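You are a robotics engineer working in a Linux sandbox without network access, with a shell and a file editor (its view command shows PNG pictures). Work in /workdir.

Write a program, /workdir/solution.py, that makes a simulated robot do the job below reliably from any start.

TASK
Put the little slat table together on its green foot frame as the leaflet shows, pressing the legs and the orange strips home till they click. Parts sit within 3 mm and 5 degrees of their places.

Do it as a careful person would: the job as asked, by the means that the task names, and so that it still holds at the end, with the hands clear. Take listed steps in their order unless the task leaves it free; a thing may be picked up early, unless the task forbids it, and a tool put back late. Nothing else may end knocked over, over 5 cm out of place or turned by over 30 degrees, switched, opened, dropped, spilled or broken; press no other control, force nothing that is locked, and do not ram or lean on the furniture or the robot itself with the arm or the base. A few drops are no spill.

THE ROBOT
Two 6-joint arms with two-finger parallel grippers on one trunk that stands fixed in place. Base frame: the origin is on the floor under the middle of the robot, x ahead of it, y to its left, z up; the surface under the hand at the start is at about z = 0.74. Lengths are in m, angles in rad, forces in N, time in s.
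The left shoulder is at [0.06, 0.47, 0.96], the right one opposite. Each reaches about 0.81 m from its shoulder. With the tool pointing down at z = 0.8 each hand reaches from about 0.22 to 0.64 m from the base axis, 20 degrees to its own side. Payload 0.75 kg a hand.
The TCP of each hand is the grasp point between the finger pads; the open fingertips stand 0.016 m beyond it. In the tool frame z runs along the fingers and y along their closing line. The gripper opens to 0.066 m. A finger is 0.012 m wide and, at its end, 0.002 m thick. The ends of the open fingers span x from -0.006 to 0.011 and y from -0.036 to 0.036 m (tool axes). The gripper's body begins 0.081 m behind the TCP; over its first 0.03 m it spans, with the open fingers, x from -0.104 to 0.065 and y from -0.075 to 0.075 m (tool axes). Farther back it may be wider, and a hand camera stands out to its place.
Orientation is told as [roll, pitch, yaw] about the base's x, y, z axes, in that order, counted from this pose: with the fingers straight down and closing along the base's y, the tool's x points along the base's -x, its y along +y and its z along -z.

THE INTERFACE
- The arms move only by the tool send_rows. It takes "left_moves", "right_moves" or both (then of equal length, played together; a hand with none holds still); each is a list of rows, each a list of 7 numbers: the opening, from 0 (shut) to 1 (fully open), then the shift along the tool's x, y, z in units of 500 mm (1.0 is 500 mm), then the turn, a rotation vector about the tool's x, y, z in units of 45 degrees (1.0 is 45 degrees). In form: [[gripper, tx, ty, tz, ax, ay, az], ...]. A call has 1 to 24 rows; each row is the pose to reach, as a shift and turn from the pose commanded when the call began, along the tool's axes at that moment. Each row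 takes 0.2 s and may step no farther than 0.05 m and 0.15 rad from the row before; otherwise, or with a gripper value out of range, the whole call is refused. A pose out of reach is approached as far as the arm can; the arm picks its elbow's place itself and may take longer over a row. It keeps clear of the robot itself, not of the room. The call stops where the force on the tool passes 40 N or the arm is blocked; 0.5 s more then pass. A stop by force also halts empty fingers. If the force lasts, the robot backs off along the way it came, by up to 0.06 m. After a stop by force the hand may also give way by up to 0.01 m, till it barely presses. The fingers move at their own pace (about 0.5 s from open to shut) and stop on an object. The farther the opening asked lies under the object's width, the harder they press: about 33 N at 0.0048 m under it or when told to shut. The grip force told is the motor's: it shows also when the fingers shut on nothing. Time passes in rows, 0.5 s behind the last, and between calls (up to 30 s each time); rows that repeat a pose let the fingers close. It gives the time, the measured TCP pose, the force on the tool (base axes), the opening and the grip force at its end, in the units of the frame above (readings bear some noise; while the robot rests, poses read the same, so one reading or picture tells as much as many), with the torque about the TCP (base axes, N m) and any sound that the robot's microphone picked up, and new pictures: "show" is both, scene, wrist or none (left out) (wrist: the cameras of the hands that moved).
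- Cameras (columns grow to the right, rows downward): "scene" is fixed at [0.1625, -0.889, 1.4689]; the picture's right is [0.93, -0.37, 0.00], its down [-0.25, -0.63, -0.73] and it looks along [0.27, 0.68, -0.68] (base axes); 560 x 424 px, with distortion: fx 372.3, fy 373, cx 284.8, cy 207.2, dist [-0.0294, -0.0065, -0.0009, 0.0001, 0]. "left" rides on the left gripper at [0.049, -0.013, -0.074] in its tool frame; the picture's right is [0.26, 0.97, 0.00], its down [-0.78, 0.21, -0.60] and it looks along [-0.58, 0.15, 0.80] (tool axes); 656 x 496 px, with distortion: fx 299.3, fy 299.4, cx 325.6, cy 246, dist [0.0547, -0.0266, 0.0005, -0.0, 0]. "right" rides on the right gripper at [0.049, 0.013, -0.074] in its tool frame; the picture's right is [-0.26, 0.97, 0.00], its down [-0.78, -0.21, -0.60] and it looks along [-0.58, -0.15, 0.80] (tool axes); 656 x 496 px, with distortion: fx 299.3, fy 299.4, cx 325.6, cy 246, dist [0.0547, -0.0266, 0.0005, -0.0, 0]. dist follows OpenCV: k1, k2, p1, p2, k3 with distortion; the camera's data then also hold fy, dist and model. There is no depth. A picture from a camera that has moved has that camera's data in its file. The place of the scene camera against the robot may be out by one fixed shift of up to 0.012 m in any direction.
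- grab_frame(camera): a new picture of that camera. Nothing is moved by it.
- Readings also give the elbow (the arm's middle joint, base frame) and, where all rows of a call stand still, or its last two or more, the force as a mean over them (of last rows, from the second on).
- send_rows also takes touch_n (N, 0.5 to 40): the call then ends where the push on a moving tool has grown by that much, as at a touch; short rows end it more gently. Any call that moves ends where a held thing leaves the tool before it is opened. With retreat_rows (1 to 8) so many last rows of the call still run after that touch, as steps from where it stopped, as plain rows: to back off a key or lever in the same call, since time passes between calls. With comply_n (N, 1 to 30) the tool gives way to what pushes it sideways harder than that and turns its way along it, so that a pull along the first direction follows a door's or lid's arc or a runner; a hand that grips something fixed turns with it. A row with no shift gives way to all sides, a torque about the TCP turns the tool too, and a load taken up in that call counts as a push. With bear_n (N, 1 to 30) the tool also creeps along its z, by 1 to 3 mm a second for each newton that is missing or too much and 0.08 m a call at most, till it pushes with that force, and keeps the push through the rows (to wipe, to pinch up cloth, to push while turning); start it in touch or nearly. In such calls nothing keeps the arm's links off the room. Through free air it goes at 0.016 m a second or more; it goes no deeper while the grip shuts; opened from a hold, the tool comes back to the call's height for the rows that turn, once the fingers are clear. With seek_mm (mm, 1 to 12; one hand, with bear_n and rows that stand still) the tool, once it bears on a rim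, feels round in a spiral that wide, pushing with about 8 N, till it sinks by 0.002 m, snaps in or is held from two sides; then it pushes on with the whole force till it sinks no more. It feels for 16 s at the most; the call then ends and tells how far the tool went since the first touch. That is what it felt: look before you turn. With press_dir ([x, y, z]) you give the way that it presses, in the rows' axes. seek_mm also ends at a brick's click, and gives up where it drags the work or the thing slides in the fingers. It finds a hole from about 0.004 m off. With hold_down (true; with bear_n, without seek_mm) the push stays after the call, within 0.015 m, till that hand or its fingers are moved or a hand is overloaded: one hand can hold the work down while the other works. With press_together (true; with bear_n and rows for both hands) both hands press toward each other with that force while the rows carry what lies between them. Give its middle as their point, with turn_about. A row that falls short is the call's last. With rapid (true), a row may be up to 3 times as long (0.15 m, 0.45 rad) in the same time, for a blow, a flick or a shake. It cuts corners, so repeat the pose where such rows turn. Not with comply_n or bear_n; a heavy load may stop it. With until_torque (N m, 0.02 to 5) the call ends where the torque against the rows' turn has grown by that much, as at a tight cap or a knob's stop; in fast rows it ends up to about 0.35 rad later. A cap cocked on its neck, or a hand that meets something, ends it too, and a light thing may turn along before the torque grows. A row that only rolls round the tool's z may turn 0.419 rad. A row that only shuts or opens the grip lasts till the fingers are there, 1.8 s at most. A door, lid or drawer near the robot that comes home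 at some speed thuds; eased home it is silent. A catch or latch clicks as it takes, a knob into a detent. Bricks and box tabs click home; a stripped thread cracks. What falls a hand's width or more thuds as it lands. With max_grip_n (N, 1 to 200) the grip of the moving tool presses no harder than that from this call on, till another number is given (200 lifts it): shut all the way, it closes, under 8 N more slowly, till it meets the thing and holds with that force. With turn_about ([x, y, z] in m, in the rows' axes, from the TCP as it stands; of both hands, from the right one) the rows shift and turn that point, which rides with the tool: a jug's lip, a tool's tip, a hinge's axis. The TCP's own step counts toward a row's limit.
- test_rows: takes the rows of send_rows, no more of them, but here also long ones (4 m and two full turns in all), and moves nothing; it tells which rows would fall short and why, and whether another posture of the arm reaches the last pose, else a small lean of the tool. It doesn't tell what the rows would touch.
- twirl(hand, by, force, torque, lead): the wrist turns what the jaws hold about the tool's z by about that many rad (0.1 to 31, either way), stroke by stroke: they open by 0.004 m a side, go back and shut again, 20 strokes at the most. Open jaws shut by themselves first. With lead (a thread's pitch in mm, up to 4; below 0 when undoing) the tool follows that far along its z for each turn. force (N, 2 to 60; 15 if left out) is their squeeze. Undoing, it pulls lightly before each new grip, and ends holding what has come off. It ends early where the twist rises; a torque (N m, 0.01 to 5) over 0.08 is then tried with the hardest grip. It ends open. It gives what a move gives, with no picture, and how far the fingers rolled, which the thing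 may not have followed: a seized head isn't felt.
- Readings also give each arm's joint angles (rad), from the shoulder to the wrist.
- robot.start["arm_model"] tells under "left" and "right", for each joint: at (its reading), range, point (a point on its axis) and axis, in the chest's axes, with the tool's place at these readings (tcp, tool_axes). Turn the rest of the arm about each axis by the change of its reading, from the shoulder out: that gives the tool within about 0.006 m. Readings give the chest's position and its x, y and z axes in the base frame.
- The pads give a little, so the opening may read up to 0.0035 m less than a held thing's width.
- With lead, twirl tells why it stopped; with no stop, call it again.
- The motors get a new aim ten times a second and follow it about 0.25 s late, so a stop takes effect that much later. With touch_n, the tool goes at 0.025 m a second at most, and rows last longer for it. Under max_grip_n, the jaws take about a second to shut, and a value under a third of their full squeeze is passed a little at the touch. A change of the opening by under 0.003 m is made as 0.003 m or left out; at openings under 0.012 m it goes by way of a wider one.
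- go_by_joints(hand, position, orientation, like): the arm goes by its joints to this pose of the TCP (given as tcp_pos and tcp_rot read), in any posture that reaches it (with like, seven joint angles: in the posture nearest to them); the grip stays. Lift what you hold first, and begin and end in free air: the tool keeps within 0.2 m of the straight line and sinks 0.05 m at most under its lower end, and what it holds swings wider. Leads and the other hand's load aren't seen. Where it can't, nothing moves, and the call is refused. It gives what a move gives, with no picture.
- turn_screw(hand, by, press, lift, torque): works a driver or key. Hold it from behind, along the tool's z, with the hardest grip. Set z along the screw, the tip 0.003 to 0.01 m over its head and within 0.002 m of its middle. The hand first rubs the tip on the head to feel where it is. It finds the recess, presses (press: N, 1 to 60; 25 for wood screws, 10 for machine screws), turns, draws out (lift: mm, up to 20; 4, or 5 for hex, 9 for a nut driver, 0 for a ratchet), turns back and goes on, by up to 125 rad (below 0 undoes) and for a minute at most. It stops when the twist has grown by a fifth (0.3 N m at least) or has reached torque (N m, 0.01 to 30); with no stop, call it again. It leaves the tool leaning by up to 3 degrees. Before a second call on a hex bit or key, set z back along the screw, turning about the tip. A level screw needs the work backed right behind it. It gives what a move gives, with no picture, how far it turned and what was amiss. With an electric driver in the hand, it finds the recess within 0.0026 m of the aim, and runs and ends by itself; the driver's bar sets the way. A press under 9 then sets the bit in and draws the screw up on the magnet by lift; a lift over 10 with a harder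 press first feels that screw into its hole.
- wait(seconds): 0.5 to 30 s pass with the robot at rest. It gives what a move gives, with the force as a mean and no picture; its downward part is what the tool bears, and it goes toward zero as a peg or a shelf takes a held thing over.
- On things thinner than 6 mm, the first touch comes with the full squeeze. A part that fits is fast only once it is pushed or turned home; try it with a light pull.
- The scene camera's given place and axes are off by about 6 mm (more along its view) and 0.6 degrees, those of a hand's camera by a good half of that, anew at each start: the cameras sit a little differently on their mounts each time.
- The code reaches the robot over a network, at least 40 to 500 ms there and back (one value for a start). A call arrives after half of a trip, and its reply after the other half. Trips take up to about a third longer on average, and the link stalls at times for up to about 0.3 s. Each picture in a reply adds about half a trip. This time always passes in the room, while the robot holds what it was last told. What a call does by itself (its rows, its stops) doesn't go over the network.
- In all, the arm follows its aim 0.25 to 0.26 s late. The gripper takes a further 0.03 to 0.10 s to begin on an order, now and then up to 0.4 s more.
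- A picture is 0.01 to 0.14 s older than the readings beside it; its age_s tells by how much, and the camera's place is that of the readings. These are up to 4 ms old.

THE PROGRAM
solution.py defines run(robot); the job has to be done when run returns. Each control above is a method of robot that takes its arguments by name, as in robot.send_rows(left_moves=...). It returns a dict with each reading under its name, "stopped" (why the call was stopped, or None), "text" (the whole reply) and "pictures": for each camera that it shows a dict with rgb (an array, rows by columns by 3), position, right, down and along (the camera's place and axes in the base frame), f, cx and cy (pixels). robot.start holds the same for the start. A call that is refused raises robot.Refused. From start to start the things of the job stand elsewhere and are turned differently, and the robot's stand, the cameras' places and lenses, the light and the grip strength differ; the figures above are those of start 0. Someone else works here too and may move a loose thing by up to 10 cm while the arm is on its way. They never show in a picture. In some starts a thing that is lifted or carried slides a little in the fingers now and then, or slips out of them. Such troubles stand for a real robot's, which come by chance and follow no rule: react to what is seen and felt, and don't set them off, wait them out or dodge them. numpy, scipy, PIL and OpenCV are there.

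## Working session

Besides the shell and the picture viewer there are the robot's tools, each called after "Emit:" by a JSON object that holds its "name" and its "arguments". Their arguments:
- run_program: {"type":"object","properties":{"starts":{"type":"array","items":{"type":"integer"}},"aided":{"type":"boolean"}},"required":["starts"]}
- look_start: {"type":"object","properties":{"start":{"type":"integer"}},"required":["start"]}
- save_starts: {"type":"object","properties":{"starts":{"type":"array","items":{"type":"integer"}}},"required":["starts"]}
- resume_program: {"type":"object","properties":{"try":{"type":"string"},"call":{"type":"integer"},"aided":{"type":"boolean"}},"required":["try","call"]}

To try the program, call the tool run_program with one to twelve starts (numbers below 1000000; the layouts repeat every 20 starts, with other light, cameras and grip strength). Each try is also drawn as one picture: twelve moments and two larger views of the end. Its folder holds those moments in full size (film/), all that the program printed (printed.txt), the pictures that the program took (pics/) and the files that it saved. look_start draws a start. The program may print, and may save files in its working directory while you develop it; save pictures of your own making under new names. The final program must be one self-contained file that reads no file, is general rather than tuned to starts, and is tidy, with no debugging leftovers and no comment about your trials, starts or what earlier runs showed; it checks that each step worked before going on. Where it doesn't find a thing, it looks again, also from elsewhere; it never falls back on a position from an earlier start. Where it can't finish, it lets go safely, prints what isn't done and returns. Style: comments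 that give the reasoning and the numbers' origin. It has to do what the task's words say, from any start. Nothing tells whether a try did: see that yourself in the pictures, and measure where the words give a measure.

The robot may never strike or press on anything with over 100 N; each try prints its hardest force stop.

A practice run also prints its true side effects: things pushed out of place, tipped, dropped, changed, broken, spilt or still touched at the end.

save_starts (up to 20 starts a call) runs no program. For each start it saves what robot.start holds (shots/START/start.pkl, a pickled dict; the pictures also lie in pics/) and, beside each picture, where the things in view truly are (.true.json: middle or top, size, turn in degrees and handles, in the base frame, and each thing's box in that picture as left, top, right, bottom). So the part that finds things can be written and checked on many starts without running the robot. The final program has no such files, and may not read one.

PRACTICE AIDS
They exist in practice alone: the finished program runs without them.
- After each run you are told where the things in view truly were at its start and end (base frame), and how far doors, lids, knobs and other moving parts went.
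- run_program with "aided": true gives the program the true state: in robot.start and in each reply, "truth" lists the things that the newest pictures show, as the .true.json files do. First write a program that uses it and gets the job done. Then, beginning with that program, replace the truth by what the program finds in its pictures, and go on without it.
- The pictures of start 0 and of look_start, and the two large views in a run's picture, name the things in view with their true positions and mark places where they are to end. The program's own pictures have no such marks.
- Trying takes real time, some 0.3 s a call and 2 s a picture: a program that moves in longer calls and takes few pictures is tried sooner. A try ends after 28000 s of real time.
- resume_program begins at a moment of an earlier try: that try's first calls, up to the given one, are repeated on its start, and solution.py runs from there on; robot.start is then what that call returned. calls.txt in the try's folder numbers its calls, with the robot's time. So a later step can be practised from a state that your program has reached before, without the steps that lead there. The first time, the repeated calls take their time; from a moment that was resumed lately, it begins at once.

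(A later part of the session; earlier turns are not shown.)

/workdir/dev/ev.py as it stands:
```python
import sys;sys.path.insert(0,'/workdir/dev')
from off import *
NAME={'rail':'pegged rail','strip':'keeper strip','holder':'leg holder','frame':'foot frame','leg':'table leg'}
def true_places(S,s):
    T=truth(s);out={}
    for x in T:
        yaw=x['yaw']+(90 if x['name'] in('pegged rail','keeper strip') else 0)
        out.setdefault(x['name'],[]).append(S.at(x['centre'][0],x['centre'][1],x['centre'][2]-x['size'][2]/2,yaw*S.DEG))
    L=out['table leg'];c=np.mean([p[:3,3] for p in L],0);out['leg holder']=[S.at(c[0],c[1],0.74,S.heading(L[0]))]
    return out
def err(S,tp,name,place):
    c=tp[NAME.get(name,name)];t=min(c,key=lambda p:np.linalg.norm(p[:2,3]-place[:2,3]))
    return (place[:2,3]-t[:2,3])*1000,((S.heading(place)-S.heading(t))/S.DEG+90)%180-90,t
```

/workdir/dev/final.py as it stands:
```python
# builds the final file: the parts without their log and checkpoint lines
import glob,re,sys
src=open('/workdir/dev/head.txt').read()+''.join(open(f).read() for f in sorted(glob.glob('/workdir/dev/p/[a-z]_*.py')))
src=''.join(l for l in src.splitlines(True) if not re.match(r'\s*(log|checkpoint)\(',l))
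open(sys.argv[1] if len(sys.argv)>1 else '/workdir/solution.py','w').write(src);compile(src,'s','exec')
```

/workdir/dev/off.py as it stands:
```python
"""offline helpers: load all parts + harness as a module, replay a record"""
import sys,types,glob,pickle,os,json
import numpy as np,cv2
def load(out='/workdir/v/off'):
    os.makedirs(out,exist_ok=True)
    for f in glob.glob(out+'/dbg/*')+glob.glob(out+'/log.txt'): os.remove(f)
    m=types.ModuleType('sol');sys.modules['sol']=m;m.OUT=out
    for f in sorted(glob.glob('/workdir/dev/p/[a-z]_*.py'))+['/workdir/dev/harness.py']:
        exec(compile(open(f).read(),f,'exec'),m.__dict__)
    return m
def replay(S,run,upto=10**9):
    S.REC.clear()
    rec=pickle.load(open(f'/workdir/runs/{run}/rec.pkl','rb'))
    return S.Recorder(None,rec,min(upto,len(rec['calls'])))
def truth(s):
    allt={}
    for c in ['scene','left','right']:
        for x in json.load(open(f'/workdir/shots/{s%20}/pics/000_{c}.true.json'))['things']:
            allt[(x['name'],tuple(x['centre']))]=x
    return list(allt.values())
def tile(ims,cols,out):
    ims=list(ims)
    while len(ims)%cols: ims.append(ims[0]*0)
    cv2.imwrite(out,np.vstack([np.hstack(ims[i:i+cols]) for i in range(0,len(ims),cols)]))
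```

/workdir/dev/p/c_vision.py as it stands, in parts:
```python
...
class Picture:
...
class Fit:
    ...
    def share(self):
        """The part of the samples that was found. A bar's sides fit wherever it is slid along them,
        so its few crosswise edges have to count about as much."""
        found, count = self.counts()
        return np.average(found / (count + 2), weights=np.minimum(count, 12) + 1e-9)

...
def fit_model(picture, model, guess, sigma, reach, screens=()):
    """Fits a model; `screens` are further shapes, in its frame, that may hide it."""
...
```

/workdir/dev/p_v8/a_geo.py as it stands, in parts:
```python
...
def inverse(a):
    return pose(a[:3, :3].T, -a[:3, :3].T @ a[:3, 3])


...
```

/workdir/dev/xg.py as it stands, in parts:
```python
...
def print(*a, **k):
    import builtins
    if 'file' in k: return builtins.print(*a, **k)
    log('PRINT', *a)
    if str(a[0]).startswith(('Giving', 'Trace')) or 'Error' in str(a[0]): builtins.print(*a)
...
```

```bash
cd /workdir && cat > dev/t_sock3.py <<'E'
"""all other recorded fits of the frame, with and without the sockets' feet"""
import sys,time;sys.path.insert(0,'/workdir/dev')
from ev import *
k=int(sys.argv[1]);S=load('/workdir/v/off%d'%k)
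mk=lambda m:[getattr(S,n)(**a) for n,a in m]
feet=[s for s in S.FRAME if s.cue=='socket'];res={}
for run in sorted(d for p in ('022_*','036_*','041_*') for d in glob.glob('/workdir/runs/'+p))[k::2]:
    R=pickle.load(open(run+'/rec.pkl','rb'))['calls'];prev=None;n=0
    for f in sorted(glob.glob(run+'/dbg/*.pkl')):
        d=pickle.load(open(f,'rb'));a=d['args'][0];w=d['what']
        if a and len(a[0])>=11 and a[0][0][1].get('cue')=='green' and a[0][1][0]=='Box':
            n+=1;stage=w[0] if w[0]!='table' else 'on '+str(prev['what'][1])
            if w[0]!='table' or n%3==0:
                pic=S.Picture(list(R[d['call']][2]['pictures'].values())[0]);pic.covered=np.unpackbits(d['covered'])[:pic.covered.size].reshape(pic.covered.shape)
                model,guess,sigma,reach,screens=a;model,screens=mk(model),mk(screens)
                x,y=(S.fit_model(pic,m,guess,sigma,reach,screens) for m in (model,model+feet))
                res.setdefault(stage,[]).append([x.share(),y.share(),y.found.sum()/max(10,.25*len(y.found)),np.linalg.norm((S.inverse(x.pose)@y.pose)[:2,3])*1000])
        prev=d
pickle.dump(res,open(f'/tmp/sock{k}.pkl','wb'))
E
export OMP_NUM_THREADS=1; (timeout 550 python dev/t_sock3.py 0 & timeout 550 python dev/t_sock3.py 1; wait); python - <<'E'
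import pickle,numpy as np
a,b=[pickle.load(open(f'/tmp/sock{i}.pkl','rb')) for i in(0,1)]
for k in a:
    e=np.array(a[k]+b.get(k,[]));print('%-22s'%k,len(e),'share old %.2f new %.2f (min %.2f %.2f)  least margin to "lost" %.2f  shift median %.2f max %.2f mm'%(*np.median(e[:,:2],0),*e[:,:2].min(0),e[:,2].min(),np.median(e[:,3]),e[:,3].max()))
E
```

```text
look                   75 share old 0.63 new 0.62 (min 0.02 0.02)  least margin to "lost" 0.07  shift median 0.04 max 0.42 mm
in hand                24 share old 0.58 new 0.58 (min 0.45 0.45)  least margin to "lost" 2.09  shift median 0.00 max 0.00 mm
on leg                 107 share old 0.65 new 0.64 (min 0.27 0.26)  least margin to "lost" 1.14  shift median 0.03 max 0.79 mm
on rail                49 share old 0.71 new 0.71 (min 0.54 0.55)  least margin to "lost" 2.26  shift median 0.04 max 0.48 mm
on 117                 1 share old 0.51 new 0.48 (min 0.51 0.48)  least margin to "lost" 2.69  shift median 0.06 max 0.06 mm
on dark slat           41 share old 0.74 new 0.74 (min 0.56 0.56)  least margin to "lost" 2.34  shift median 0.00 max 0.05 mm
on 189                 1 share old 0.71 new 0.71 (min 0.71 0.71)  least margin to "lost" 3.02  shift median 0.02 max 0.02 mm
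on pale slat           75 share old 0.60 new 0.60 (min 0.44 0.44)  least margin to "lost" 1.84  shift median 0.01 max 0.11 mm
on 485                 1 share old 0.65 new 0.65 (min 0.65 0.65)  least margin to "lost" 2.60  shift median 0.01 max 0.01 mm
on strip               35 share old 0.66 new 0.66 (min 0.48 0.48)  least margin to "lost" 1.99  shift median 0.00 max 0.02 mm
on 143                 1 share old 0.84 new 0.84 (min 0.84 0.84)  least margin to "lost" 3.42  shift median 0.00 max 0.00 mm
on 196                 1 share old 0.65 new 0.66 (min 0.65 0.66)  least margin to "lost" 2.49  shift median 0.10 max 0.10 mm
on 373                 1 share old 0.67 new 0.68 (min 0.67 0.68)  least margin to "lost" 2.51  shift median 0.01 max 0.01 mm
on 379                 1 share old 0.62 new 0.62 (min 0.62 0.62)  least margin to "lost" 2.94  shift median 0.00 max 0.00 mm
on 257                 1 share old 0.60 new 0.60 (min 0.60 0.60)  least margin to "lost" 2.67  shift median 0.00 max 0.00 mm
on 305                 1 share old 0.69 new 0.69 (min 0.69 0.69)  least margin to "lost" 2.86  shift median 0.01 max 0.01 mm
on 469                 1 share old 0.67 new 0.67 (min 0.67 0.67)  least margin to "lost" 2.47  shift median 0.03 max 0.03 mm
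on 149                 2 share old 0.82 new 0.81 (min 0.78 0.78)  least margin to "lost" 3.33  shift median 0.02 max 0.04 mm
again                  3 share old 0.74 new 0.75 (min 0.67 0.69)  least margin to "lost" 2.86  shift median 0.05 max 0.11 mm
on 211                 1 share old 0.61 new 0.64 (min 0.61 0.64)  least margin to "lost" 2.86  shift median 0.03 max 0.03 mm
on 441                 2 share old 0.62 new 0.62 (min 0.52 0.52)  least margin to "lost" 2.26  shift median 0.00 max 0.01 mm
on 412                 1 share old 0.61 new 0.60 (min 0.61 0.60)  least margin to "lost" 3.05  shift median 0.00 max 0.00 mm
on 157                 1 share old 0.71 new 0.70 (min 0.71 0.70)  least margin to "lost" 2.93  shift median 0.05 max 0.05 mm
on 147                 2 share old 0.70 new 0.69 (min 0.58 0.58)  least margin to "lost" 2.39  shift median 0.02 max 0.04 mm
on 425                 1 share old 0.55 new 0.55 (min 0.55 0.55)  least margin to "lost" 2.77  shift median 0.00 max 0.00 mm
on 160                 1 share old 0.66 new 0.66 (min 0.66 0.66)  least margin to "lost" 2.55  shift median 0.05 max 0.05 mm
on 456                 2 share old 0.60 new 0.60 (min 0.53 0.53)  least margin to "lost" 2.39  shift median 0.01 max 0.01 mm
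on 571                 1 share old 0.53 new 0.52 (min 0.53 0.52)  least margin to "lost" 2.31  shift median 0.02 max 0.02 mm
on 166                 1 share old 0.80 new 0.80 (min 0.80 0.80)  least margin to "lost" 3.61  shift median 0.00 max 0.00 mm
on 193                 1 share old 0.64 new 0.64 (min 0.64 0.64)  least margin to "lost" 2.56  shift median 0.05 max 0.05 mm
on 479                 1 share old 0.68 new 0.69 (min 0.68 0.69)  least margin to "lost" 2.74  shift median 0.00 max 0.00 mm
on 533                 1 share old 0.56 new 0.56 (min 0.56 0.56)  least margin to "lost" 2.67  shift median 0.02 max 0.02 mm
on 185                 1 share old 0.54 new 0.54 (min 0.54 0.54)  least margin to "lost" 3.12  shift median 0.00 max 0.00 mm
on 179                 2 share old 0.70 new 0.70 (min 0.59 0.59)  least margin to "lost" 2.89  shift median 0.02 max 0.02 mm
on 126                 1 share old 0.64 new 0.58 (min 0.64 0.58)  least margin to "lost" 2.94  shift median 0.01 max 0.01 mm
on 124                 1 share old 0.61 new 0.58 (min 0.61 0.58)  least margin to "lost" 2.78  shift median 0.01 max 0.01 mm
on 187                 1 share old 0.68 new 0.68 (min 0.68 0.68)  least margin to "lost" 2.96  shift median 0.00 max 0.00 mm
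on 116                 2 share old 0.53 new 0.53 (min 0.46 0.46)  least margin to "lost" 2.63  shift median 0.01 max 0.03 mm
on 310                 2 share old 0.66 new 0.66 (min 0.65 0.65)  least margin to "lost" 2.91  shift median 0.00 max 0.00 mm
```

```bash
cd /workdir && python dev/final.py && cp solution.py dev/final_v9.py && rm -rf dev/p_v9 && cp -r dev/p dev/p_v9 && diff dev/final_v8.py solution.py; awk 'length>120' solution.py | wc -l; grep -c "log(" solution.py; grep -n "log(" solution.py | cut -c1-100; python -m py_compile solution.py
```

```text
210c210
<     """A level circle: the rim of a hole, or the bright top of a peg or of a leg's shoulder."""
---
>     """A level circle: the rim of a hole, a socket's foot, or the bright top of a peg or a leg's shoulder."""
307a308
>     "socket": lambda c: -green(c),
603a605,606
>         # A leg held over the socket hides most of its hole; its foot still tells its place along the bar.
>         FRAME.append(Ring(at(_x, _y, 0.012), 0.012, "socket"))
0
3
278:    return np.log(c.mean(-1) + 10)
287:    return ramp((c[..., 1] - c[..., 2]) / (c[..., 1] + 8) + 0.25 * np.log((c[..., 0] + 1) / 150)
301:    "orange": lambda c: ramp(saturation(c), 0.15, 0.45) * ramp(redness(c), 0.05, 0.28) + 1.5 * n
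```

Emit:
{"name": "run_program", "arguments": {"starts": [961,964,967,969,971,972,976,977,979,955,960,953]}}

```text
start 961: the program ran to its end; ended at 985 s after 591 calls; force stops 0; side effects: none; picture: runs/053_start961/film.png
truly, at the start (base frame, m): foot frame middle [0.398, 0.109, 0.757], turned 109.0 degrees; pegged rail middle [0.368, -0.08, 0.754], turned -100.0 degrees; pegged rail middle [0.372, -0.224, 0.754], turned -84.0 degrees; dark slat middle [0.387, 0.499, 0.756], turned -6.0 degrees; pale slat middle [0.392, 0.549, 0.756], turned -6.0 degrees; pale slat middle [0.382, 0.449, 0.756], turned -6.0 degrees; pale slat middle [0.376, 0.399, 0.756], turned -6.0 degrees; pale slat middle [0.365, 0.3, 0.756], turned -6.0 degrees; dark slat middle [0.371, 0.35, 0.756], turned -6.0 degrees; table leg middle [0.587, -0.094, 0.797], turned -100.0 degrees; table leg middle [0.578, -0.143, 0.797], turned -100.0 degrees; table leg middle [0.569, -0.192, 0.797], turned -100.0 degrees; table leg middle [0.56, -0.242, 0.797], turned -100.0 degrees; keeper strip middle [0.384, -0.169, 0.746], turned -90.0 degrees; keeper strip middle [0.419, -0.402, 0.746], turned -6.0 degrees; slat rest middle [0.379, 0.424, 0.746], turned -96.0 degrees
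truly, at the end (base frame, m): foot frame middle [0.389, 0.024, 0.757], turned 150.0 degrees; pegged rail middle [0.472, -0.024, 0.856], turned -30.0 degrees; pegged rail middle [0.307, 0.07, 0.856], turned -30.0 degrees; dark slat middle [0.347, -0.051, 0.861], turned -30.0 degrees; pale slat middle [0.364, -0.022, 0.861], turned -30.0 degrees; pale slat middle [0.415, 0.067, 0.861], turned -29.0 degrees; pale slat middle [0.398, 0.037, 0.861], turned -29.0 degrees; pale slat middle [0.381, 0.008, 0.861], turned -30.0 degrees; dark slat middle [0.432, 0.096, 0.861], turned -30.0 degrees; table leg middle [0.34, 0.13, 0.803], turned -89.0 degrees; table leg middle [0.505, 0.035, 0.803], turned -121.0 degrees; keeper strip middle [0.307, 0.07, 0.872], turned -30.0 degrees; keeper strip middle [0.472, -0.024, 0.871], turned -30.0 degrees; slat rest middle [0.379, 0.424, 0.746], turned -96.0 degrees
Fitting a pale slat: the left arm stopped: stopped in row 3 (left hand): the held thing left the tool; the commanded pose is now the measured one.

start 964: the program ran to its end; ended at 805 s after 555 calls; force stops 0; side effects: none; picture: runs/053_start964/film.png
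truly, at the start (base frame, m): foot frame middle [0.469, -0.09, 0.757], turned -92.0 degrees; pegged rail middle [0.42, -0.258, 0.754], turned -90.0 degrees; pegged rail middle [0.557, -0.565, 0.754], turned 85.0 degrees; dark slat middle [0.414, 0.287, 0.756], turned 11.0 degrees; pale slat middle [0.404, 0.336, 0.756], turned 11.0 degrees; pale slat middle [0.424, 0.237, 0.756], turned 11.0 degrees; pale slat middle [0.433, 0.188, 0.756], turned 11.0 degrees; pale slat middle [0.453, 0.09, 0.756], turned 11.0 degrees; dark slat middle [0.443, 0.139, 0.756], turned 11.0 degrees; table leg middle [0.625, -0.303, 0.797], turned -86.0 degrees; table leg middle [0.629, -0.353, 0.797], turned -86.0 degrees; table leg middle [0.633, -0.402, 0.797], turned -86.0 degrees; table leg middle [0.637, -0.452, 0.797], turned -86.0 degrees; keeper strip middle [0.477, -0.356, 0.746], turned -114.0 degrees; keeper strip middle [0.451, -0.447, 0.746], turned -99.0 degrees; slat rest middle [0.428, 0.213, 0.746], turned -79.0 degrees
truly, at the end (base frame, m): foot frame middle [0.439, -0.126, 0.757], turned -60.0 degrees; pegged rail middle [0.393, -0.044, 0.856], turned -61.0 degrees; pegged rail middle [0.486, -0.208, 0.856], turned 119.0 degrees; dark slat middle [0.365, -0.168, 0.861], turned -60.0 degrees; pale slat middle [0.425, -0.135, 0.861], turned 120.0 degrees; pale slat middle [0.395, -0.151, 0.861], turned -60.0 degrees; pale slat middle [0.454, -0.118, 0.861], turned -60.0 degrees; pale slat middle [0.485, -0.101, 0.861], turned -60.0 degrees; dark slat middle [0.514, -0.084, 0.861], turned -60.0 degrees; table leg middle [0.427, -0.242, 0.803], turned -76.0 degrees; table leg middle [0.333, -0.077, 0.803], turned -31.0 degrees; table leg middle [0.452, -0.01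, 0.803], turned -61.0 degrees; table leg middle [0.545, -0.175, 0.803], turned -61.0 degrees; keeper strip middle [0.486, -0.208, 0.871], turned 119.0 degrees; keeper strip middle [0.393, -0.044, 0.871], turned -60.0 degrees; slat rest middle [0.428, 0.213, 0.746], turned -79.0 degrees

start 967: the program ran to its end; ended at 753 s after 526 calls; force stops 0; side effects: none; picture: runs/053_start967/film.png
truly, at the start (base frame, m): foot frame middle [0.435, -0.07, 0.757], turned -90.0 degrees; pegged rail middle [0.347, -0.526, 0.754], turned -44.0 degrees; pegged rail middle [0.325, -0.307, 0.754], turned -122.0 degrees; dark slat middle [0.417, 0.287, 0.756], turned -8.0 degrees; pale slat middle [0.425, 0.336, 0.756], turned -8.0 degrees; pale slat middle [0.41, 0.237, 0.756], turned -8.0 degrees; pale slat middle [0.403, 0.188, 0.756], turned -8.0 degrees; pale slat middle [0.389, 0.089, 0.756], turned -8.0 degrees; dark slat middle [0.396, 0.138, 0.756], turned -8.0 degrees; table leg middle [0.528, -0.287, 0.797], turned -93.0 degrees; table leg middle [0.525, -0.337, 0.797], turned -93.0 degrees; table leg middle [0.522, -0.387, 0.797], turned -93.0 degrees; table leg middle [0.519, -0.437, 0.797], turned -93.0 degrees; keeper strip middle [0.518, -0.209, 0.746], turned 90.0 degrees; keeper strip middle [0.64, -0.429, 0.746], turned -151.0 degrees; leg holder middle [0.524, -0.362, 0.753], turned -93.0 degrees
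truly, at the end (base frame, m): foot frame middle [0.381, -0.107, 0.757], turned -60.0 degrees; pegged rail middle [0.332, -0.025, 0.856], turned -59.0 degrees; pegged rail middle [0.428, -0.189, 0.856], turned 120.0 degrees; dark slat middle [0.453, -0.064, 0.861], turned -59.0 degrees; pale slat middle [0.394, -0.098, 0.861], turned -60.0 degrees; pale slat middle [0.425, -0.08, 0.861], turned -60.0 degrees; pale slat middle [0.336, -0.132, 0.861], turned -60.0 degrees; pale slat middle [0.364, -0.115, 0.861], turned -60.0 degrees; dark slat middle [0.306, -0.15, 0.861], turned -60.0 degrees; table leg middle [0.37, -0.223, 0.803], turned -75.0 degrees; table leg middle [0.274, -0.06, 0.803], turned -59.0 degrees; table leg middle [0.488, -0.154, 0.803], turned -90.0 degrees; table leg middle [0.391, 0.009, 0.803], turned -73.0 degrees; keeper strip middle [0.332, -0.025, 0.871], turned 121.0 degrees; keeper strip middle [0.428, -0.189, 0.871], turned -59.0 degrees; leg holder middle [0.522, -0.362, 0.753], turned -93.0 degrees

start 969: the program ran to its end; ended at 715 s after 502 calls; force stops 0; side effects: none; picture: runs/053_start969/film.png
truly, at the start (base frame, m): foot frame middle [0.376, 0.03, 0.757], turned -114.0 degrees; pegged rail middle [0.291, -0.159, 0.754], turned -85.0 degrees; pegged rail middle [0.292, -0.26, 0.754], turned -90.0 degrees; dark slat middle [0.324, 0.408, 0.756], turned -1.0 degrees; pale slat middle [0.325, 0.458, 0.756], turned -1.0 degrees; pale slat middle [0.323, 0.358, 0.756], turned -1.0 degrees; pale slat middle [0.323, 0.308, 0.756], turned -1.0 degrees; pale slat middle [0.321, 0.208, 0.756], turned -1.0 degrees; dark slat middle [0.322, 0.258, 0.756], turned -1.0 degrees; table leg middle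 [0.476, -0.16, 0.797], turned -91.0 degrees; table leg middle [0.475, -0.21, 0.797], turned -91.0 degrees; table leg middle [0.474, -0.26, 0.797], turned -91.0 degrees; table leg middle [0.474, -0.31, 0.797], turned -91.0 degrees; keeper strip middle [0.291, -0.217, 0.746], turned -94.0 degrees; keeper strip middle [0.377, -0.42, 0.746], turned -107.0 degrees; leg holder middle [0.475, -0.235, 0.753], turned -91.0 degrees
truly, at the end (base frame, m): foot frame middle [0.378, 0.012, 0.757], turned -29.0 degrees; pegged rail middle [0.461, -0.034, 0.856], turned 151.0 degrees; pegged rail middle [0.295, 0.058, 0.856], turned 151.0 degrees; dark slat middle [0.419, 0.087, 0.861], turned -29.0 degrees; pale slat middle [0.386, 0.026, 0.861], turned -29.0 degrees; pale slat middle [0.37, -0.003, 0.861], turned -29.0 degrees; pale slat middle [0.353, -0.033, 0.861], turned -29.0 degrees; pale slat middle [0.403, 0.056, 0.861], turned -29.0 degrees; dark slat middle [0.336, -0.062, 0.861], turned -29.0 degrees; table leg middle [0.494, 0.025, 0.803], turned -30.0 degrees; table leg middle [0.329, 0.118, 0.803], turned -15.0 degrees; keeper strip middle [0.295, 0.058, 0.872], turned 151.0 degrees; keeper strip middle [0.461, -0.034, 0.871], turned -29.0 degrees; slat rest middle [0.323, 0.333, 0.746], turned -91.0 degrees; leg holder middle [0.476, -0.235, 0.753], turned -90.0 degrees

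start 971: the program ran to its end; ended at 751 s after 617 calls; force stops 0; side effects: none; picture: runs/053_start971/film.png
truly, at the start (base frame, m): foot frame middle [0.501, 0.023, 0.757], turned 97.0 degrees; pegged rail middle [0.414, -0.173, 0.754], turned 89.0 degrees; pegged rail middle [0.424, -0.29, 0.754], turned -108.0 degrees; dark slat middle [0.569, 0.429, 0.756], turned -3.0 degrees; pale slat middle [0.571, 0.479, 0.756], turned -3.0 degrees; pale slat middle [0.566, 0.379, 0.756], turned -3.0 degrees; pale slat middle [0.563, 0.329, 0.756], turned -3.0 degrees; pale slat middle [0.558, 0.229, 0.756], turned -3.0 degrees; dark slat middle [0.56, 0.279, 0.756], turned -3.0 degrees; table leg middle [0.611, -0.184, 0.797], turned -86.0 degrees; table leg middle [0.614, -0.234, 0.797], turned -86.0 degrees; table leg middle [0.617, -0.283, 0.797], turned -86.0 degrees; table leg middle [0.621, -0.333, 0.797], turned -86.0 degrees; keeper strip middle [0.451, -0.123, 0.746], turned -89.0 degrees; keeper strip middle [0.446, -0.393, 0.746], turned 83.0 degrees; slat rest middle [0.564, 0.354, 0.746], turned -93.0 degrees
truly, at the end (base frame, m): foot frame middle [0.473, -0.008, 0.757], turned 151.0 degrees; pegged rail middle [0.556, -0.055, 0.856], turned 151.0 degrees; pegged rail middle [0.39, 0.038, 0.856], turned -29.0 degrees; dark slat middle [0.515, 0.066, 0.861], turned -29.0 degrees; pale slat middle [0.448, -0.054, 0.861], turned -29.0 degrees; pale slat middle [0.482, 0.006, 0.861], turned -29.0 degrees; pale slat middle [0.465, -0.024, 0.861], turned -29.0 degrees; pale slat middle [0.498, 0.035, 0.861], turned -29.0 degrees; dark slat middle [0.431, -0.083, 0.861], turned -29.0 degrees; table leg middle [0.357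, -0.021, 0.803], turned -61.0 degrees; table leg middle [0.523, -0.114, 0.803], turned -90.0 degrees; table leg middle [0.423, 0.098, 0.803], turned -75.0 degrees; table leg middle [0.589, 0.005, 0.803], turned -101.0 degrees; keeper strip middle [0.556, -0.055, 0.871], turned -29.0 degrees; keeper strip middle [0.39, 0.038, 0.872], turned 151.0 degrees; slat rest middle [0.564, 0.354, 0.746], turned -93.0 degrees

start 972: the program ran to its end; ended at 714 s after 527 calls; force stops 0; side effects: none; picture: runs/053_start972/film.png
truly, at the start (base frame, m): foot frame middle [0.492, 0.028, 0.757], turned -63.0 degrees; pegged rail middle [0.358, -0.154, 0.754], turned -90.0 degrees; pegged rail middle [0.371, -0.259, 0.754], turned -87.0 degrees; dark slat middle [0.4, 0.417, 0.756], turned -7.0 degrees; pale slat middle [0.406, 0.467, 0.756], turned -7.0 degrees; pale slat middle [0.394, 0.367, 0.756], turned -7.0 degrees; pale slat middle [0.388, 0.318, 0.756], turned -7.0 degrees; pale slat middle [0.376, 0.219, 0.756], turned -7.0 degrees; dark slat middle [0.382, 0.268, 0.756], turned -7.0 degrees; table leg middle [0.559, -0.2, 0.797], turned -97.0 degrees; table leg middle [0.553, -0.249, 0.797], turned -97.0 degrees; table leg middle [0.547, -0.299, 0.797], turned -97.0 degrees; table leg middle [0.541, -0.349, 0.797], turned -97.0 degrees; keeper strip middle [0.335, -0.199, 0.746], turned -88.0 degrees; keeper strip middle [0.428, -0.405, 0.746], turned -20.0 degrees; slat rest middle [0.391, 0.343, 0.746], turned -97.0 degrees
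truly, at the end (base frame, m): foot frame middle [0.403, 0.012, 0.757], turned -30.0 degrees; pegged rail middle [0.485, -0.036, 0.856], turned -30.0 degrees; pegged rail middle [0.321, 0.059, 0.856], turned -30.0 degrees; dark slat middle [0.446, 0.085, 0.861], turned -30.0 degrees; pale slat middle [0.378, -0.033, 0.861], turned -30.0 degrees; pale slat middle [0.411, 0.025, 0.861], turned -30.0 degrees; pale slat middle [0.394, -0.004, 0.861], turned -30.0 degrees; pale slat middle [0.429, 0.055, 0.861], turned -30.0 degrees; dark slat middle [0.361, -0.062, 0.861], turned -30.0 degrees; table leg middle [0.519, 0.023, 0.803], turned -28.0 degrees; table leg middle [0.355, 0.119, 0.803], turned -15.0 degrees; keeper strip middle [0.321, 0.059, 0.871], turned -30.0 degrees; keeper strip middle [0.485, -0.036, 0.871], turned -30.0 degrees; slat rest middle [0.391, 0.343, 0.746], turned -97.0 degrees; leg holder middle [0.55, -0.274, 0.753], turned -97.0 degrees
Fitting a rail: the right arm stopped: stopped in row 4 (right hand): the held thing left the tool; the commanded pose is now the measured one.

start 976: the program ran to its end; ended at 688 s after 522 calls; force stops 0; side effects: none; picture: runs/053_start976/film.png
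truly, at the start (base frame, m): foot frame middle [0.303, -0.068, 0.757], turned 180.0 degrees; pegged rail middle [0.374, -0.213, 0.754], turned -90.0 degrees; pegged rail middle [0.337, -0.318, 0.754], turned -97.0 degrees; dark slat middle [0.365, 0.321, 0.756], turned -11.0 degrees; pale slat middle [0.375, 0.37, 0.756], turned -11.0 degrees; pale slat middle [0.356, 0.272, 0.756], turned -11.0 degrees; pale slat middle [0.346, 0.223, 0.756], turned -11.0 degrees; pale slat middle [0.328, 0.125, 0.756], turned -11.0 degrees; dark slat middle [0.337, 0.174, 0.756], turned -11.0 degrees; table leg middle [0.529, -0.129, 0.797], turned -87.0 degrees; table leg middle [0.532, -0.179, 0.797], turned -87.0 degrees; table leg middle [0.535, -0.229, 0.797], turned -87.0 degrees; table leg middle [0.537, -0.278, 0.797], turned -87.0 degrees; keeper strip middle [0.315, -0.265, 0.746], turned -91.0 degrees; keeper strip middle [0.401, -0.468, 0.746], turned -65.0 degrees; slat rest middle [0.351, 0.247, 0.746], turned -101.0 degrees
truly, at the end (base frame, m): foot frame middle [0.335, -0.066, 0.757], turned -72.0 degrees; pegged rail middle [0.305, 0.024, 0.856], turned -72.0 degrees; pegged rail middle [0.365, -0.156, 0.856], turned -72.0 degrees; dark slat middle [0.417, -0.039, 0.861], turned -72.0 degrees; pale slat middle [0.384, -0.049, 0.861], turned -72.0 degrees; pale slat middle [0.351, -0.06, 0.861], turned -72.0 degrees; pale slat middle [0.319, -0.072, 0.861], turned -72.0 degrees; pale slat middle [0.287, -0.081, 0.861], turned -72.0 degrees; dark slat middle [0.254, -0.092, 0.861], turned -71.0 degrees; table leg middle [0.3, -0.178, 0.803], turned -88.0 degrees; table leg middle [0.429, -0.135, 0.803], turned -102.0 degrees; table leg middle [0.24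, 0.003, 0.803], turned -41.0 degrees; keeper strip middle [0.365, -0.156, 0.871], turned 108.0 degrees; keeper strip middle [0.305, 0.024, 0.871], turned -72.0 degrees; slat rest middle [0.351, 0.247, 0.746], turned -101.0 degrees; leg holder middle [0.529, -0.205, 0.753], turned -87.0 degrees

start 977: the program ran to its end; ended at 698 s after 498 calls; force stops 0; side effects: none; picture: runs/053_start977/film.png
truly, at the start (base frame, m): foot frame middle [0.412, -0.018, 0.757], turned 20.0 degrees; pegged rail middle [0.288, -0.207, 0.754], turned -101.0 degrees; pegged rail middle [0.3, -0.353, 0.754], turned -97.0 degrees; dark slat middle [0.436, 0.373, 0.756], turned -11.0 degrees; pale slat middle [0.445, 0.422, 0.756], turned -11.0 degrees; pale slat middle [0.427, 0.323, 0.756], turned -11.0 degrees; pale slat middle [0.417, 0.274, 0.756], turned -11.0 degrees; pale slat middle [0.398, 0.176, 0.756], turned -11.0 degrees; dark slat middle [0.408, 0.225, 0.756], turned -11.0 degrees; table leg middle [0.541, -0.211, 0.797], turned -99.0 degrees; table leg middle [0.533, -0.26, 0.797], turned -99.0 degrees; table leg middle [0.525, -0.31, 0.797], turned -99.0 degrees; table leg middle [0.517, -0.359, 0.797], turned -99.0 degrees; keeper strip middle [0.341, -0.274, 0.746], turned -89.0 degrees; keeper strip middle [0.312, -0.471, 0.746], turned 71.0 degrees; leg holder middle [0.529, -0.285, 0.753], turned -99.0 degrees
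truly, at the end (base frame, m): foot frame middle [0.356, -0.018, 0.757], turned -29.0 degrees; pegged rail middle [0.438, -0.065, 0.856], turned 150.0 degrees; pegged rail middle [0.273, 0.028, 0.856], turned -30.0 degrees; dark slat middle [0.398, 0.056, 0.861], turned -29.0 degrees; pale slat middle [0.33, -0.064, 0.861], turned -29.0 degrees; pale slat middle [0.365, -0.004, 0.861], turned -29.0 degrees; pale slat middle [0.348, -0.033, 0.861], turned -30.0 degrees; pale slat middle [0.381, 0.025, 0.861], turned 151.0 degrees; dark slat middle [0.313, -0.093, 0.861], turned -30.0 degrees; table leg middle [0.306, 0.088, 0.803], turned -74.0 degrees; table leg middle [0.472, -0.005, 0.803], turned -89.0 degrees; keeper strip middle [0.438, -0.065, 0.871], turned -30.0 degrees; keeper strip middle [0.273, 0.028, 0.872], turned 151.0 degrees; slat rest middle [0.422, 0.299, 0.746], turned -101.0 degrees; leg holder middle [0.526, -0.287, 0.753], turned -99.0 degrees

start 979: the program ran to its end; ended at 903 s after 545 calls; force stops 0; side effects: none; picture: runs/053_start979/film.png
truly, at the start (base frame, m): foot frame middle [0.414, 0.071, 0.757], turned -80.0 degrees; pegged rail middle [0.322, -0.111, 0.754], turned -83.0 degrees; pegged rail middle [0.337, -0.249, 0.754], turned -83.0 degrees; dark slat middle [0.329, 0.462, 0.756], turned 4.0 degrees; pale slat middle [0.326, 0.512, 0.756], turned 4.0 degrees; pale slat middle [0.332, 0.413, 0.756], turned 4.0 degrees; pale slat middle [0.335, 0.363, 0.756], turned 4.0 degrees; pale slat middle [0.341, 0.263, 0.756], turned 4.0 degrees; dark slat middle [0.338, 0.313, 0.756], turned 4.0 degrees; table leg middle [0.515, -0.133, 0.797], turned -86.0 degrees; table leg middle [0.519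, -0.182, 0.797], turned -86.0 degrees; table leg middle [0.523, -0.232, 0.797], turned -86.0 degrees; table leg middle [0.527, -0.282, 0.797], turned -86.0 degrees; keeper strip middle [0.275, -0.188, 0.746], turned -91.0 degrees; keeper strip middle [0.341, -0.379, 0.746], turned -121.0 degrees; slat rest middle [0.334, 0.388, 0.746], turned -86.0 degrees
truly, at the end (base frame, m): foot frame middle [0.344, 0.066, 0.757], turned -21.0 degrees; pegged rail middle [0.256, 0.099, 0.856], turned -21.0 degrees; pegged rail middle [0.433, 0.032, 0.856], turned -21.0 degrees; dark slat middle [0.375, 0.145, 0.861], turned -21.0 degrees; pale slat middle [0.35, 0.082, 0.861], turned -21.0 degrees; pale slat middle [0.339, 0.049, 0.861], turned -21.0 degrees; pale slat middle [0.326, 0.018, 0.861], turned -21.0 degrees; pale slat middle [0.363, 0.112, 0.861], turned 159.0 degrees; dark slat middle [0.314, -0.014, 0.861], turned -21.0 degrees; table leg middle [0.457, 0.096, 0.803], turned -22.0 degrees; table leg middle [0.28, 0.164, 0.803], turned -8.0 degrees; table leg middle [0.231, 0.037, 0.803], turned -23.0 degrees; table leg middle [0.409, -0.031, 0.803], turned -80.0 degrees; keeper strip middle [0.433, 0.032, 0.871], turned 159.0 degrees; keeper strip middle [0.256, 0.099, 0.871], turned -21.0 degrees; slat rest middle [0.334, 0.388, 0.746], turned -86.0 degrees

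start 955: the program ran to its end; ended at 705 s after 564 calls; force stops 0; side effects: none; picture: runs/053_start955/film.png
truly, at the start (base frame, m): foot frame middle [0.456, -0.009, 0.757], turned -177.0 degrees; pegged rail middle [0.245, -0.082, 0.754], turned 37.0 degrees; pegged rail middle [0.557, -0.321, 0.754], turned -3.0 degrees; dark slat middle [0.341, 0.371, 0.756], turned 13.0 degrees; pale slat middle [0.33, 0.42, 0.756], turned 13.0 degrees; pale slat middle [0.352, 0.322, 0.756], turned 13.0 degrees; pale slat middle [0.363, 0.273, 0.756], turned 13.0 degrees; pale slat middle [0.385, 0.176, 0.756], turned 13.0 degrees; dark slat middle [0.374, 0.225, 0.756], turned 13.0 degrees; table leg middle [0.488, -0.181, 0.797], turned -88.0 degrees; table leg middle [0.489, -0.231, 0.797], turned -88.0 degrees; table leg middle [0.49, -0.281, 0.797], turned -88.0 degrees; table leg middle [0.492, -0.331, 0.797], turned -88.0 degrees; keeper strip middle [0.323, -0.221, 0.746], turned -83.0 degrees; keeper strip middle [0.281, -0.384, 0.746], turned -113.0 degrees; slat rest middle [0.357, 0.298, 0.746], turned -77.0 degrees
truly, at the end (base frame, m): foot frame middle [0.43, 0.001, 0.757], turned 130.0 degrees; pegged rail middle [0.369, 0.075, 0.856], turned -50.0 degrees; pegged rail middle [0.49, -0.072, 0.856], turned -50.0 degrees; dark slat middle [0.496, 0.055, 0.861], turned 130.0 degrees; pale slat middle [0.417, -0.01, 0.861], turned -50.0 degrees; pale slat middle [0.469, 0.033, 0.861], turned -50.0 degrees; pale slat middle [0.39, -0.032, 0.861], turned -51.0 degrees; pale slat middle [0.442, 0.012, 0.861], turned -50.0 degrees; dark slat middle [0.364, -0.053, 0.861], turned -51.0 degrees; table leg middle [0.439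, -0.115, 0.803], turned -81.0 degrees; keeper strip middle [0.369, 0.075, 0.871], turned -51.0 degrees; keeper strip middle [0.49, -0.072, 0.872], turned 130.0 degrees; slat rest middle [0.357, 0.298, 0.746], turned -77.0 degrees; leg holder middle [0.489, -0.256, 0.753], turned -88.0 degrees
Fitting a dark slat: the left arm stopped: stopped in row 6 (left hand): the held thing left the tool; the commanded pose is now the measured one.
Fitting a strip: the right arm stopped: stopped in row 4 (right hand): the held thing left the tool; the commanded pose is now the measured one.

start 960: the program ran to its end; ended at 756 s after 559 calls; force stops 0; side effects: none; picture: runs/053_start960/film.png
truly, at the start (base frame, m): foot frame middle [0.511, -0.075, 0.757], turned 13.0 degrees; pegged rail middle [0.389, -0.305, 0.754], turned -111.0 degrees; pegged rail middle [0.454, -0.521, 0.754], turned -73.0 degrees; dark slat middle [0.516, 0.328, 0.756], turned -2.0 degrees; pale slat middle [0.518, 0.378, 0.756], turned -2.0 degrees; pale slat middle [0.515, 0.278, 0.756], turned -2.0 degrees; pale slat middle [0.513, 0.228, 0.756], turned -2.0 degrees; pale slat middle [0.51, 0.128, 0.756], turned -2.0 degrees; dark slat middle [0.511, 0.178, 0.756], turned -2.0 degrees; table leg middle [0.607, -0.28, 0.797], turned -112.0 degrees; table leg middle [0.588, -0.327, 0.797], turned -112.0 degrees; table leg middle [0.57, -0.373, 0.797], turned -112.0 degrees; table leg middle [0.551, -0.419, 0.797], turned -112.0 degrees; keeper strip middle [0.297, -0.061, 0.746], turned 26.0 degrees; keeper strip middle [0.296, -0.527, 0.746], turned -7.0 degrees; slat rest middle [0.514, 0.253, 0.746], turned -92.0 degrees
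truly, at the end (base frame, m): foot frame middle [0.374, -0.078, 0.757], turned 119.0 degrees; pegged rail middle [0.42, -0.16, 0.856], turned 119.0 degrees; pegged rail middle [0.326, 0.005, 0.856], turned -61.0 degrees; dark slat middle [0.3, -0.119, 0.861], turned -60.0 degrees; pale slat middle [0.329, -0.103, 0.861], turned -60.0 degrees; pale slat middle [0.358, -0.086, 0.861], turned -60.0 degrees; pale slat middle [0.418, -0.052, 0.861], turned -60.0 degrees; pale slat middle [0.388, -0.07, 0.861], turned -60.0 degrees; dark slat middle [0.447, -0.037, 0.861], turned -61.0 degrees; table leg middle [0.361, -0.194, 0.803], turned -87.0 degrees; table leg middle [0.48, -0.127, 0.803], turned -106.0 degrees; keeper strip middle [0.326, 0.005, 0.871], turned -60.0 degrees; keeper strip middle [0.42, -0.16, 0.871], turned 120.0 degrees; leg holder middle [0.578, -0.35, 0.753], turned -111.0 degrees; slat rest middle [0.514, 0.253, 0.746], turned -92.0 degrees

start 953: the program ran to its end; ended at 637 s after 500 calls; force stops 0; side effects: none; picture: runs/053_start953/film.png
truly, at the start (base frame, m): foot frame middle [0.339, -0.071, 0.757], turned -13.0 degrees; pegged rail middle [0.32, -0.249, 0.754], turned -100.0 degrees; pegged rail middle [0.299, -0.368, 0.754], turned -89.0 degrees; dark slat middle [0.345, 0.351, 0.756], turned 14.0 degrees; pale slat middle [0.333, 0.399, 0.756], turned 14.0 degrees; pale slat middle [0.357, 0.302, 0.756], turned 14.0 degrees; pale slat middle [0.369, 0.254, 0.756], turned 14.0 degrees; pale slat middle [0.393, 0.156, 0.756], turned 14.0 degrees; dark slat middle [0.381, 0.205, 0.756], turned 14.0 degrees; table leg middle [0.527, -0.291, 0.797], turned -91.0 degrees; table leg middle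 [0.527, -0.341, 0.797], turned -91.0 degrees; table leg middle [0.526, -0.391, 0.797], turned -91.0 degrees; table leg middle [0.526, -0.441, 0.797], turned -91.0 degrees; keeper strip middle [0.278, -0.317, 0.746], turned -91.0 degrees; keeper strip middle [0.267, -0.499, 0.746], turned 166.0 degrees; leg holder middle [0.526, -0.366, 0.753], turned -91.0 degrees
truly, at the end (base frame, m): foot frame middle [0.326, -0.054, 0.757], turned 109.0 degrees; pegged rail middle [0.358, -0.144, 0.856], turned 109.0 degrees; pegged rail middle [0.296, 0.036, 0.856], turned -71.0 degrees; dark slat middle [0.247, -0.082, 0.861], turned -71.0 degrees; pale slat middle [0.311, -0.059, 0.861], turned -71.0 degrees; pale slat middle [0.344, -0.048, 0.861], turned -71.0 degrees; pale slat middle [0.376, -0.037, 0.861], turned -71.0 degrees; pale slat middle [0.279, -0.07, 0.861], turned 109.0 degrees; dark slat middle [0.407, -0.026, 0.861], turned -71.0 degrees; table leg middle [0.293, -0.166, 0.803], turned -55.0 degrees; table leg middle [0.231, 0.014, 0.803], turned -41.0 degrees; keeper strip middle [0.296, 0.036, 0.871], turned 109.0 degrees; keeper strip middle [0.358, -0.144, 0.871], turned -71.0 degrees; slat rest middle [0.363, 0.278, 0.746], turned -76.0 degrees; leg holder middle [0.525, -0.366, 0.753], turned -90.0 degrees
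```

```bash
cd /workdir && cat > dev/check053.py <<'E'
import numpy as np
# true end places as reported (mm, mm, degrees): frame; rails; dark slats; pale slats; strips; legs in view
D={961:("389 24 150","472 -24 -30,307 70 -30","347 -51 -30,432 96 -30","364 -22 -30,415 67 -29,398 37 -29,381 8 -30","307 70 -30,472 -24 -30","340 130,505 35"),
964:("439 -126 -60","393 -44 -61,486 -208 119","365 -168 -60,514 -84 -60","425 -135 120,395 -151 -60,454 -118 -60,485 -101 -60","486 -208 119,393 -44 -60","427 -242,333 -77,452 -10,545 -175"),
967:("381 -107 -60","332 -25 -59,428 -189 120","453 -64 -59,306 -150 -60","394 -98 -60,425 -80 -60,336 -132 -60,364 -115 -60","332 -25 121,428 -189 -59","370 -223,274 -60,488 -154,391 9"),
969:("378 12 -29","461 -34 151,295 58 151","419 87 -29,336 -62 -29","386 26 -29,370 -3 -29,353 -33 -29,403 56 -29","295 58 151,461 -34 -29","494 25,329 118"),
971:("473 -8 151","556 -55 151,390 38 -29","515 66 -29,431 -83 -29","448 -54 -29,482 6 -29,465 -24 -29,498 35 -29","556 -55 -29,390 38 151","357 -21,523 -114,423 98,589 5"),
972:("403 12 -30","485 -36 -30,321 59 -30","446 85 -30,361 -62 -30","378 -33 -30,411 25 -30,394 -4 -30,429 55 -30","321 59 -30,485 -36 -30","519 23,355 119"),
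976:("335 -66 -72","305 24 -72,365 -156 -72","417 -39 -72,254 -92 -71","384 -49 -72,351 -60 -72,319 -72 -72,287 -81 -72","365 -156 108,305 24 -72","300 -178,429 -135,240 3"),
977:("356 -18 -29","438 -65 150,273 28 -30","398 56 -29,313 -93 -30","330 -64 -29,365 -4 -29,348 -33 -30,381 25 151","438 -65 -30,273 28 151","306 88,472 -5"),
979:("344 66 -21","256 99 -21,433 32 -21","375 145 -21,314 -14 -21","350 82 -21,339 49 -21,326 18 -21,363 112 159","433 32 159,256 99 -21","457 96,280 164,231 37,409 -31"),
955:("430 1 130","369 75 -50,490 -72 -50","496 55 130,364 -53 -51","417 -10 -50,469 33 -50,390 -32 -51,442 12 -50","369 75 -51,490 -72 130","439 -115"),
960:("374 -78 119","420 -160 119,326 5 -61","300 -119 -60,447 -37 -61","329 -103 -60,358 -86 -60,418 -52 -60,388 -70 -60","326 5 -60,420 -160 120","361 -194,480 -127"),
953:("326 -54 109","358 -144 109,296 36 -71","247 -82 -71,407 -26 -71","311 -59 -71,344 -48 -71,376 -37 -71,279 -70 109","296 36 109,358 -144 -71","293 -166,231 14")}
bars=[(-95,0),(95,0)];SEATS=[bars,[(0,-85),(0,85)],[(0,y) for y in(-51,-17,17,51)],bars,[(x,y) for x in(-95,95) for y in(-68,68)]]
for s,(f,*groups) in D.items():
    x,y,a=map(float,f.split());c,n=np.cos(np.radians(a)),np.sin(np.radians(a));worst=turn=0;distinct=True
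    for g,seats in zip(groups,SEATS):
        P=np.array([p.split() for p in g.split(',')],float);L=(P[:,:2]-[x,y])@np.array([[c,-n],[n,c]])
        d=np.linalg.norm(L[:,None]-np.array(seats),axis=2);worst=max(worst,d.min(1).max());distinct&=len(set(d.argmin(1)))==len(P)
        if P.shape[1]>2: turn=max(turn,np.abs((P[:,2]-a+90)%180-90).max())
    print(s,'worst %.1f mm, %.0f deg'%(worst,turn),'each on its own seat' if distinct else 'SEAT SHARED')
E
python dev/check053.py; python - <<'E'
import cv2,glob,numpy as np
ims=[]
for d in sorted(glob.glob('/workdir/runs/053_*')):
    f=sorted(glob.glob(d+'/film/*'));im=cv2.imread(d+'/film.png')[400:600,988:1252]
    big=[x for x in f if cv2.imread(x) is not None]
    im=cv2.resize(cv2.imread(big[11]) if len(big)>=12 else im,(420,318),interpolation=cv2.INTER_AREA)
    cv2.putText(im,d[-3:],(5,22),0,.7,(0,255,255),2);ims.append(im)
print(f)
cv2.imwrite('/workdir/v/m.png',np.vstack([np.hstack(ims[i:i+4]) for i in range(0,12,4)]))
E
for d in runs/053_*; do cmp -s $d/solution.py solution.py || echo "differs $d"; done; grep -c . runs/053_*/printed.txt | tr '\n' ' '; cmp solution.py dev/final_v9.py && echo "solution.py = v9"
```

```text
961 worst 1.9 mm, 1 deg each on its own seat
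964 worst 1.9 mm, 1 deg each on its own seat
967 worst 2.3 mm, 1 deg each on its own seat
969 worst 1.2 mm, 0 deg each on its own seat
971 worst 1.6 mm, 0 deg each on its own seat
972 worst 1.8 mm, 0 deg each on its own seat
976 worst 1.4 mm, 1 deg each on its own seat
977 worst 1.9 mm, 1 deg each on its own seat
979 worst 1.8 mm, 0 deg each on its own seat
955 worst 1.2 mm, 1 deg each on its own seat
960 worst 1.9 mm, 1 deg each on its own seat
953 worst 2.0 mm, 0 deg each on its own seat
['/workdir/runs/053_start979/film/00_0s.png', '/workdir/runs/053_start979/film/01_25s.png', '/workdir/runs/053_start979/film/02_65s.png', '/workdir/runs/053_start979/film/03_116s.png', '/workdir/runs/053_start979/film/04_169s.png', '/workdir/runs/053_start979/film/05_210s.png', '/workdir/runs/053_start979/film/06_293s.png', '/workdir/runs/053_start979/film/07_364s.png', '/workdir/runs/053_start979/film/08_500s.png', '/workdir/runs/053_start979/film/09_623s.png', '/workdir/runs/053_start979/film/10_814s.png', '/workdir/runs/053_start979/film/11_903s.png']
runs/053_start953/printed.txt:0 runs/053_start955/printed.txt:2 runs/053_start960/printed.txt:0 runs/053_start961/printed.txt:1 runs/053_start964/printed.txt:0 runs/053_start967/printed.txt:0 runs/053_start969/printed.txt:0 runs/053_start971/printed.txt:0 runs/053_start972/printed.txt:1 runs/053_start976/printed.txt:0 runs/053_start977/printed.txt:0 runs/053_start979/printed.txt:0 solution.py = v9
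```

View /workdir/v/m.png

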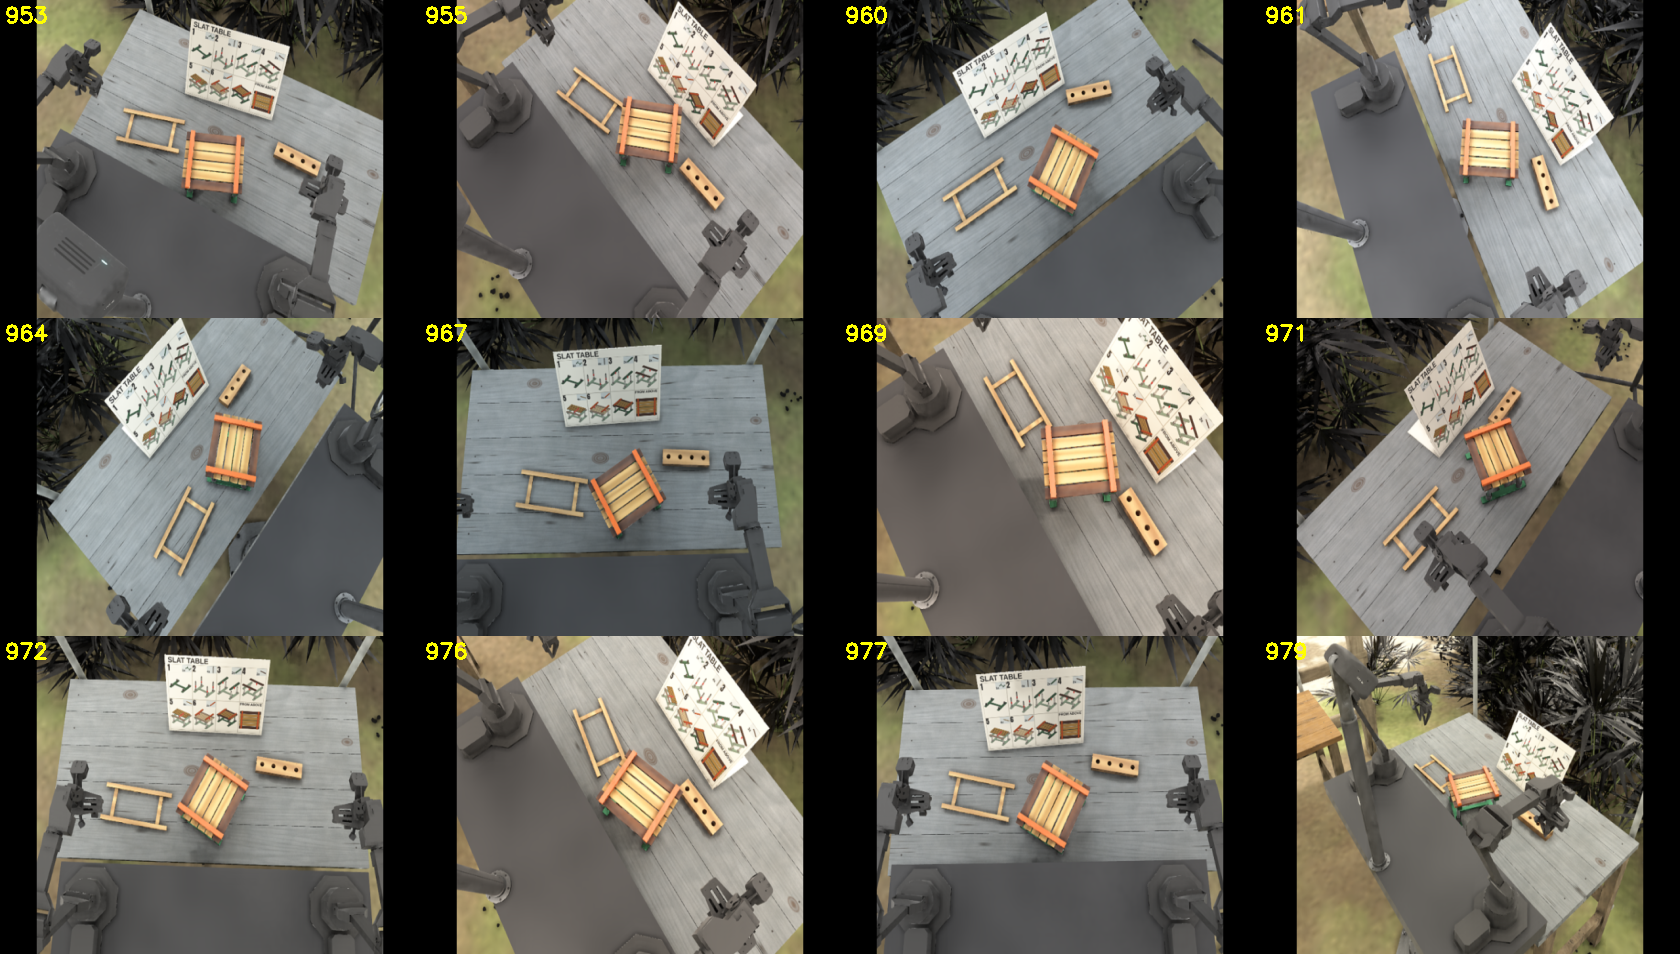

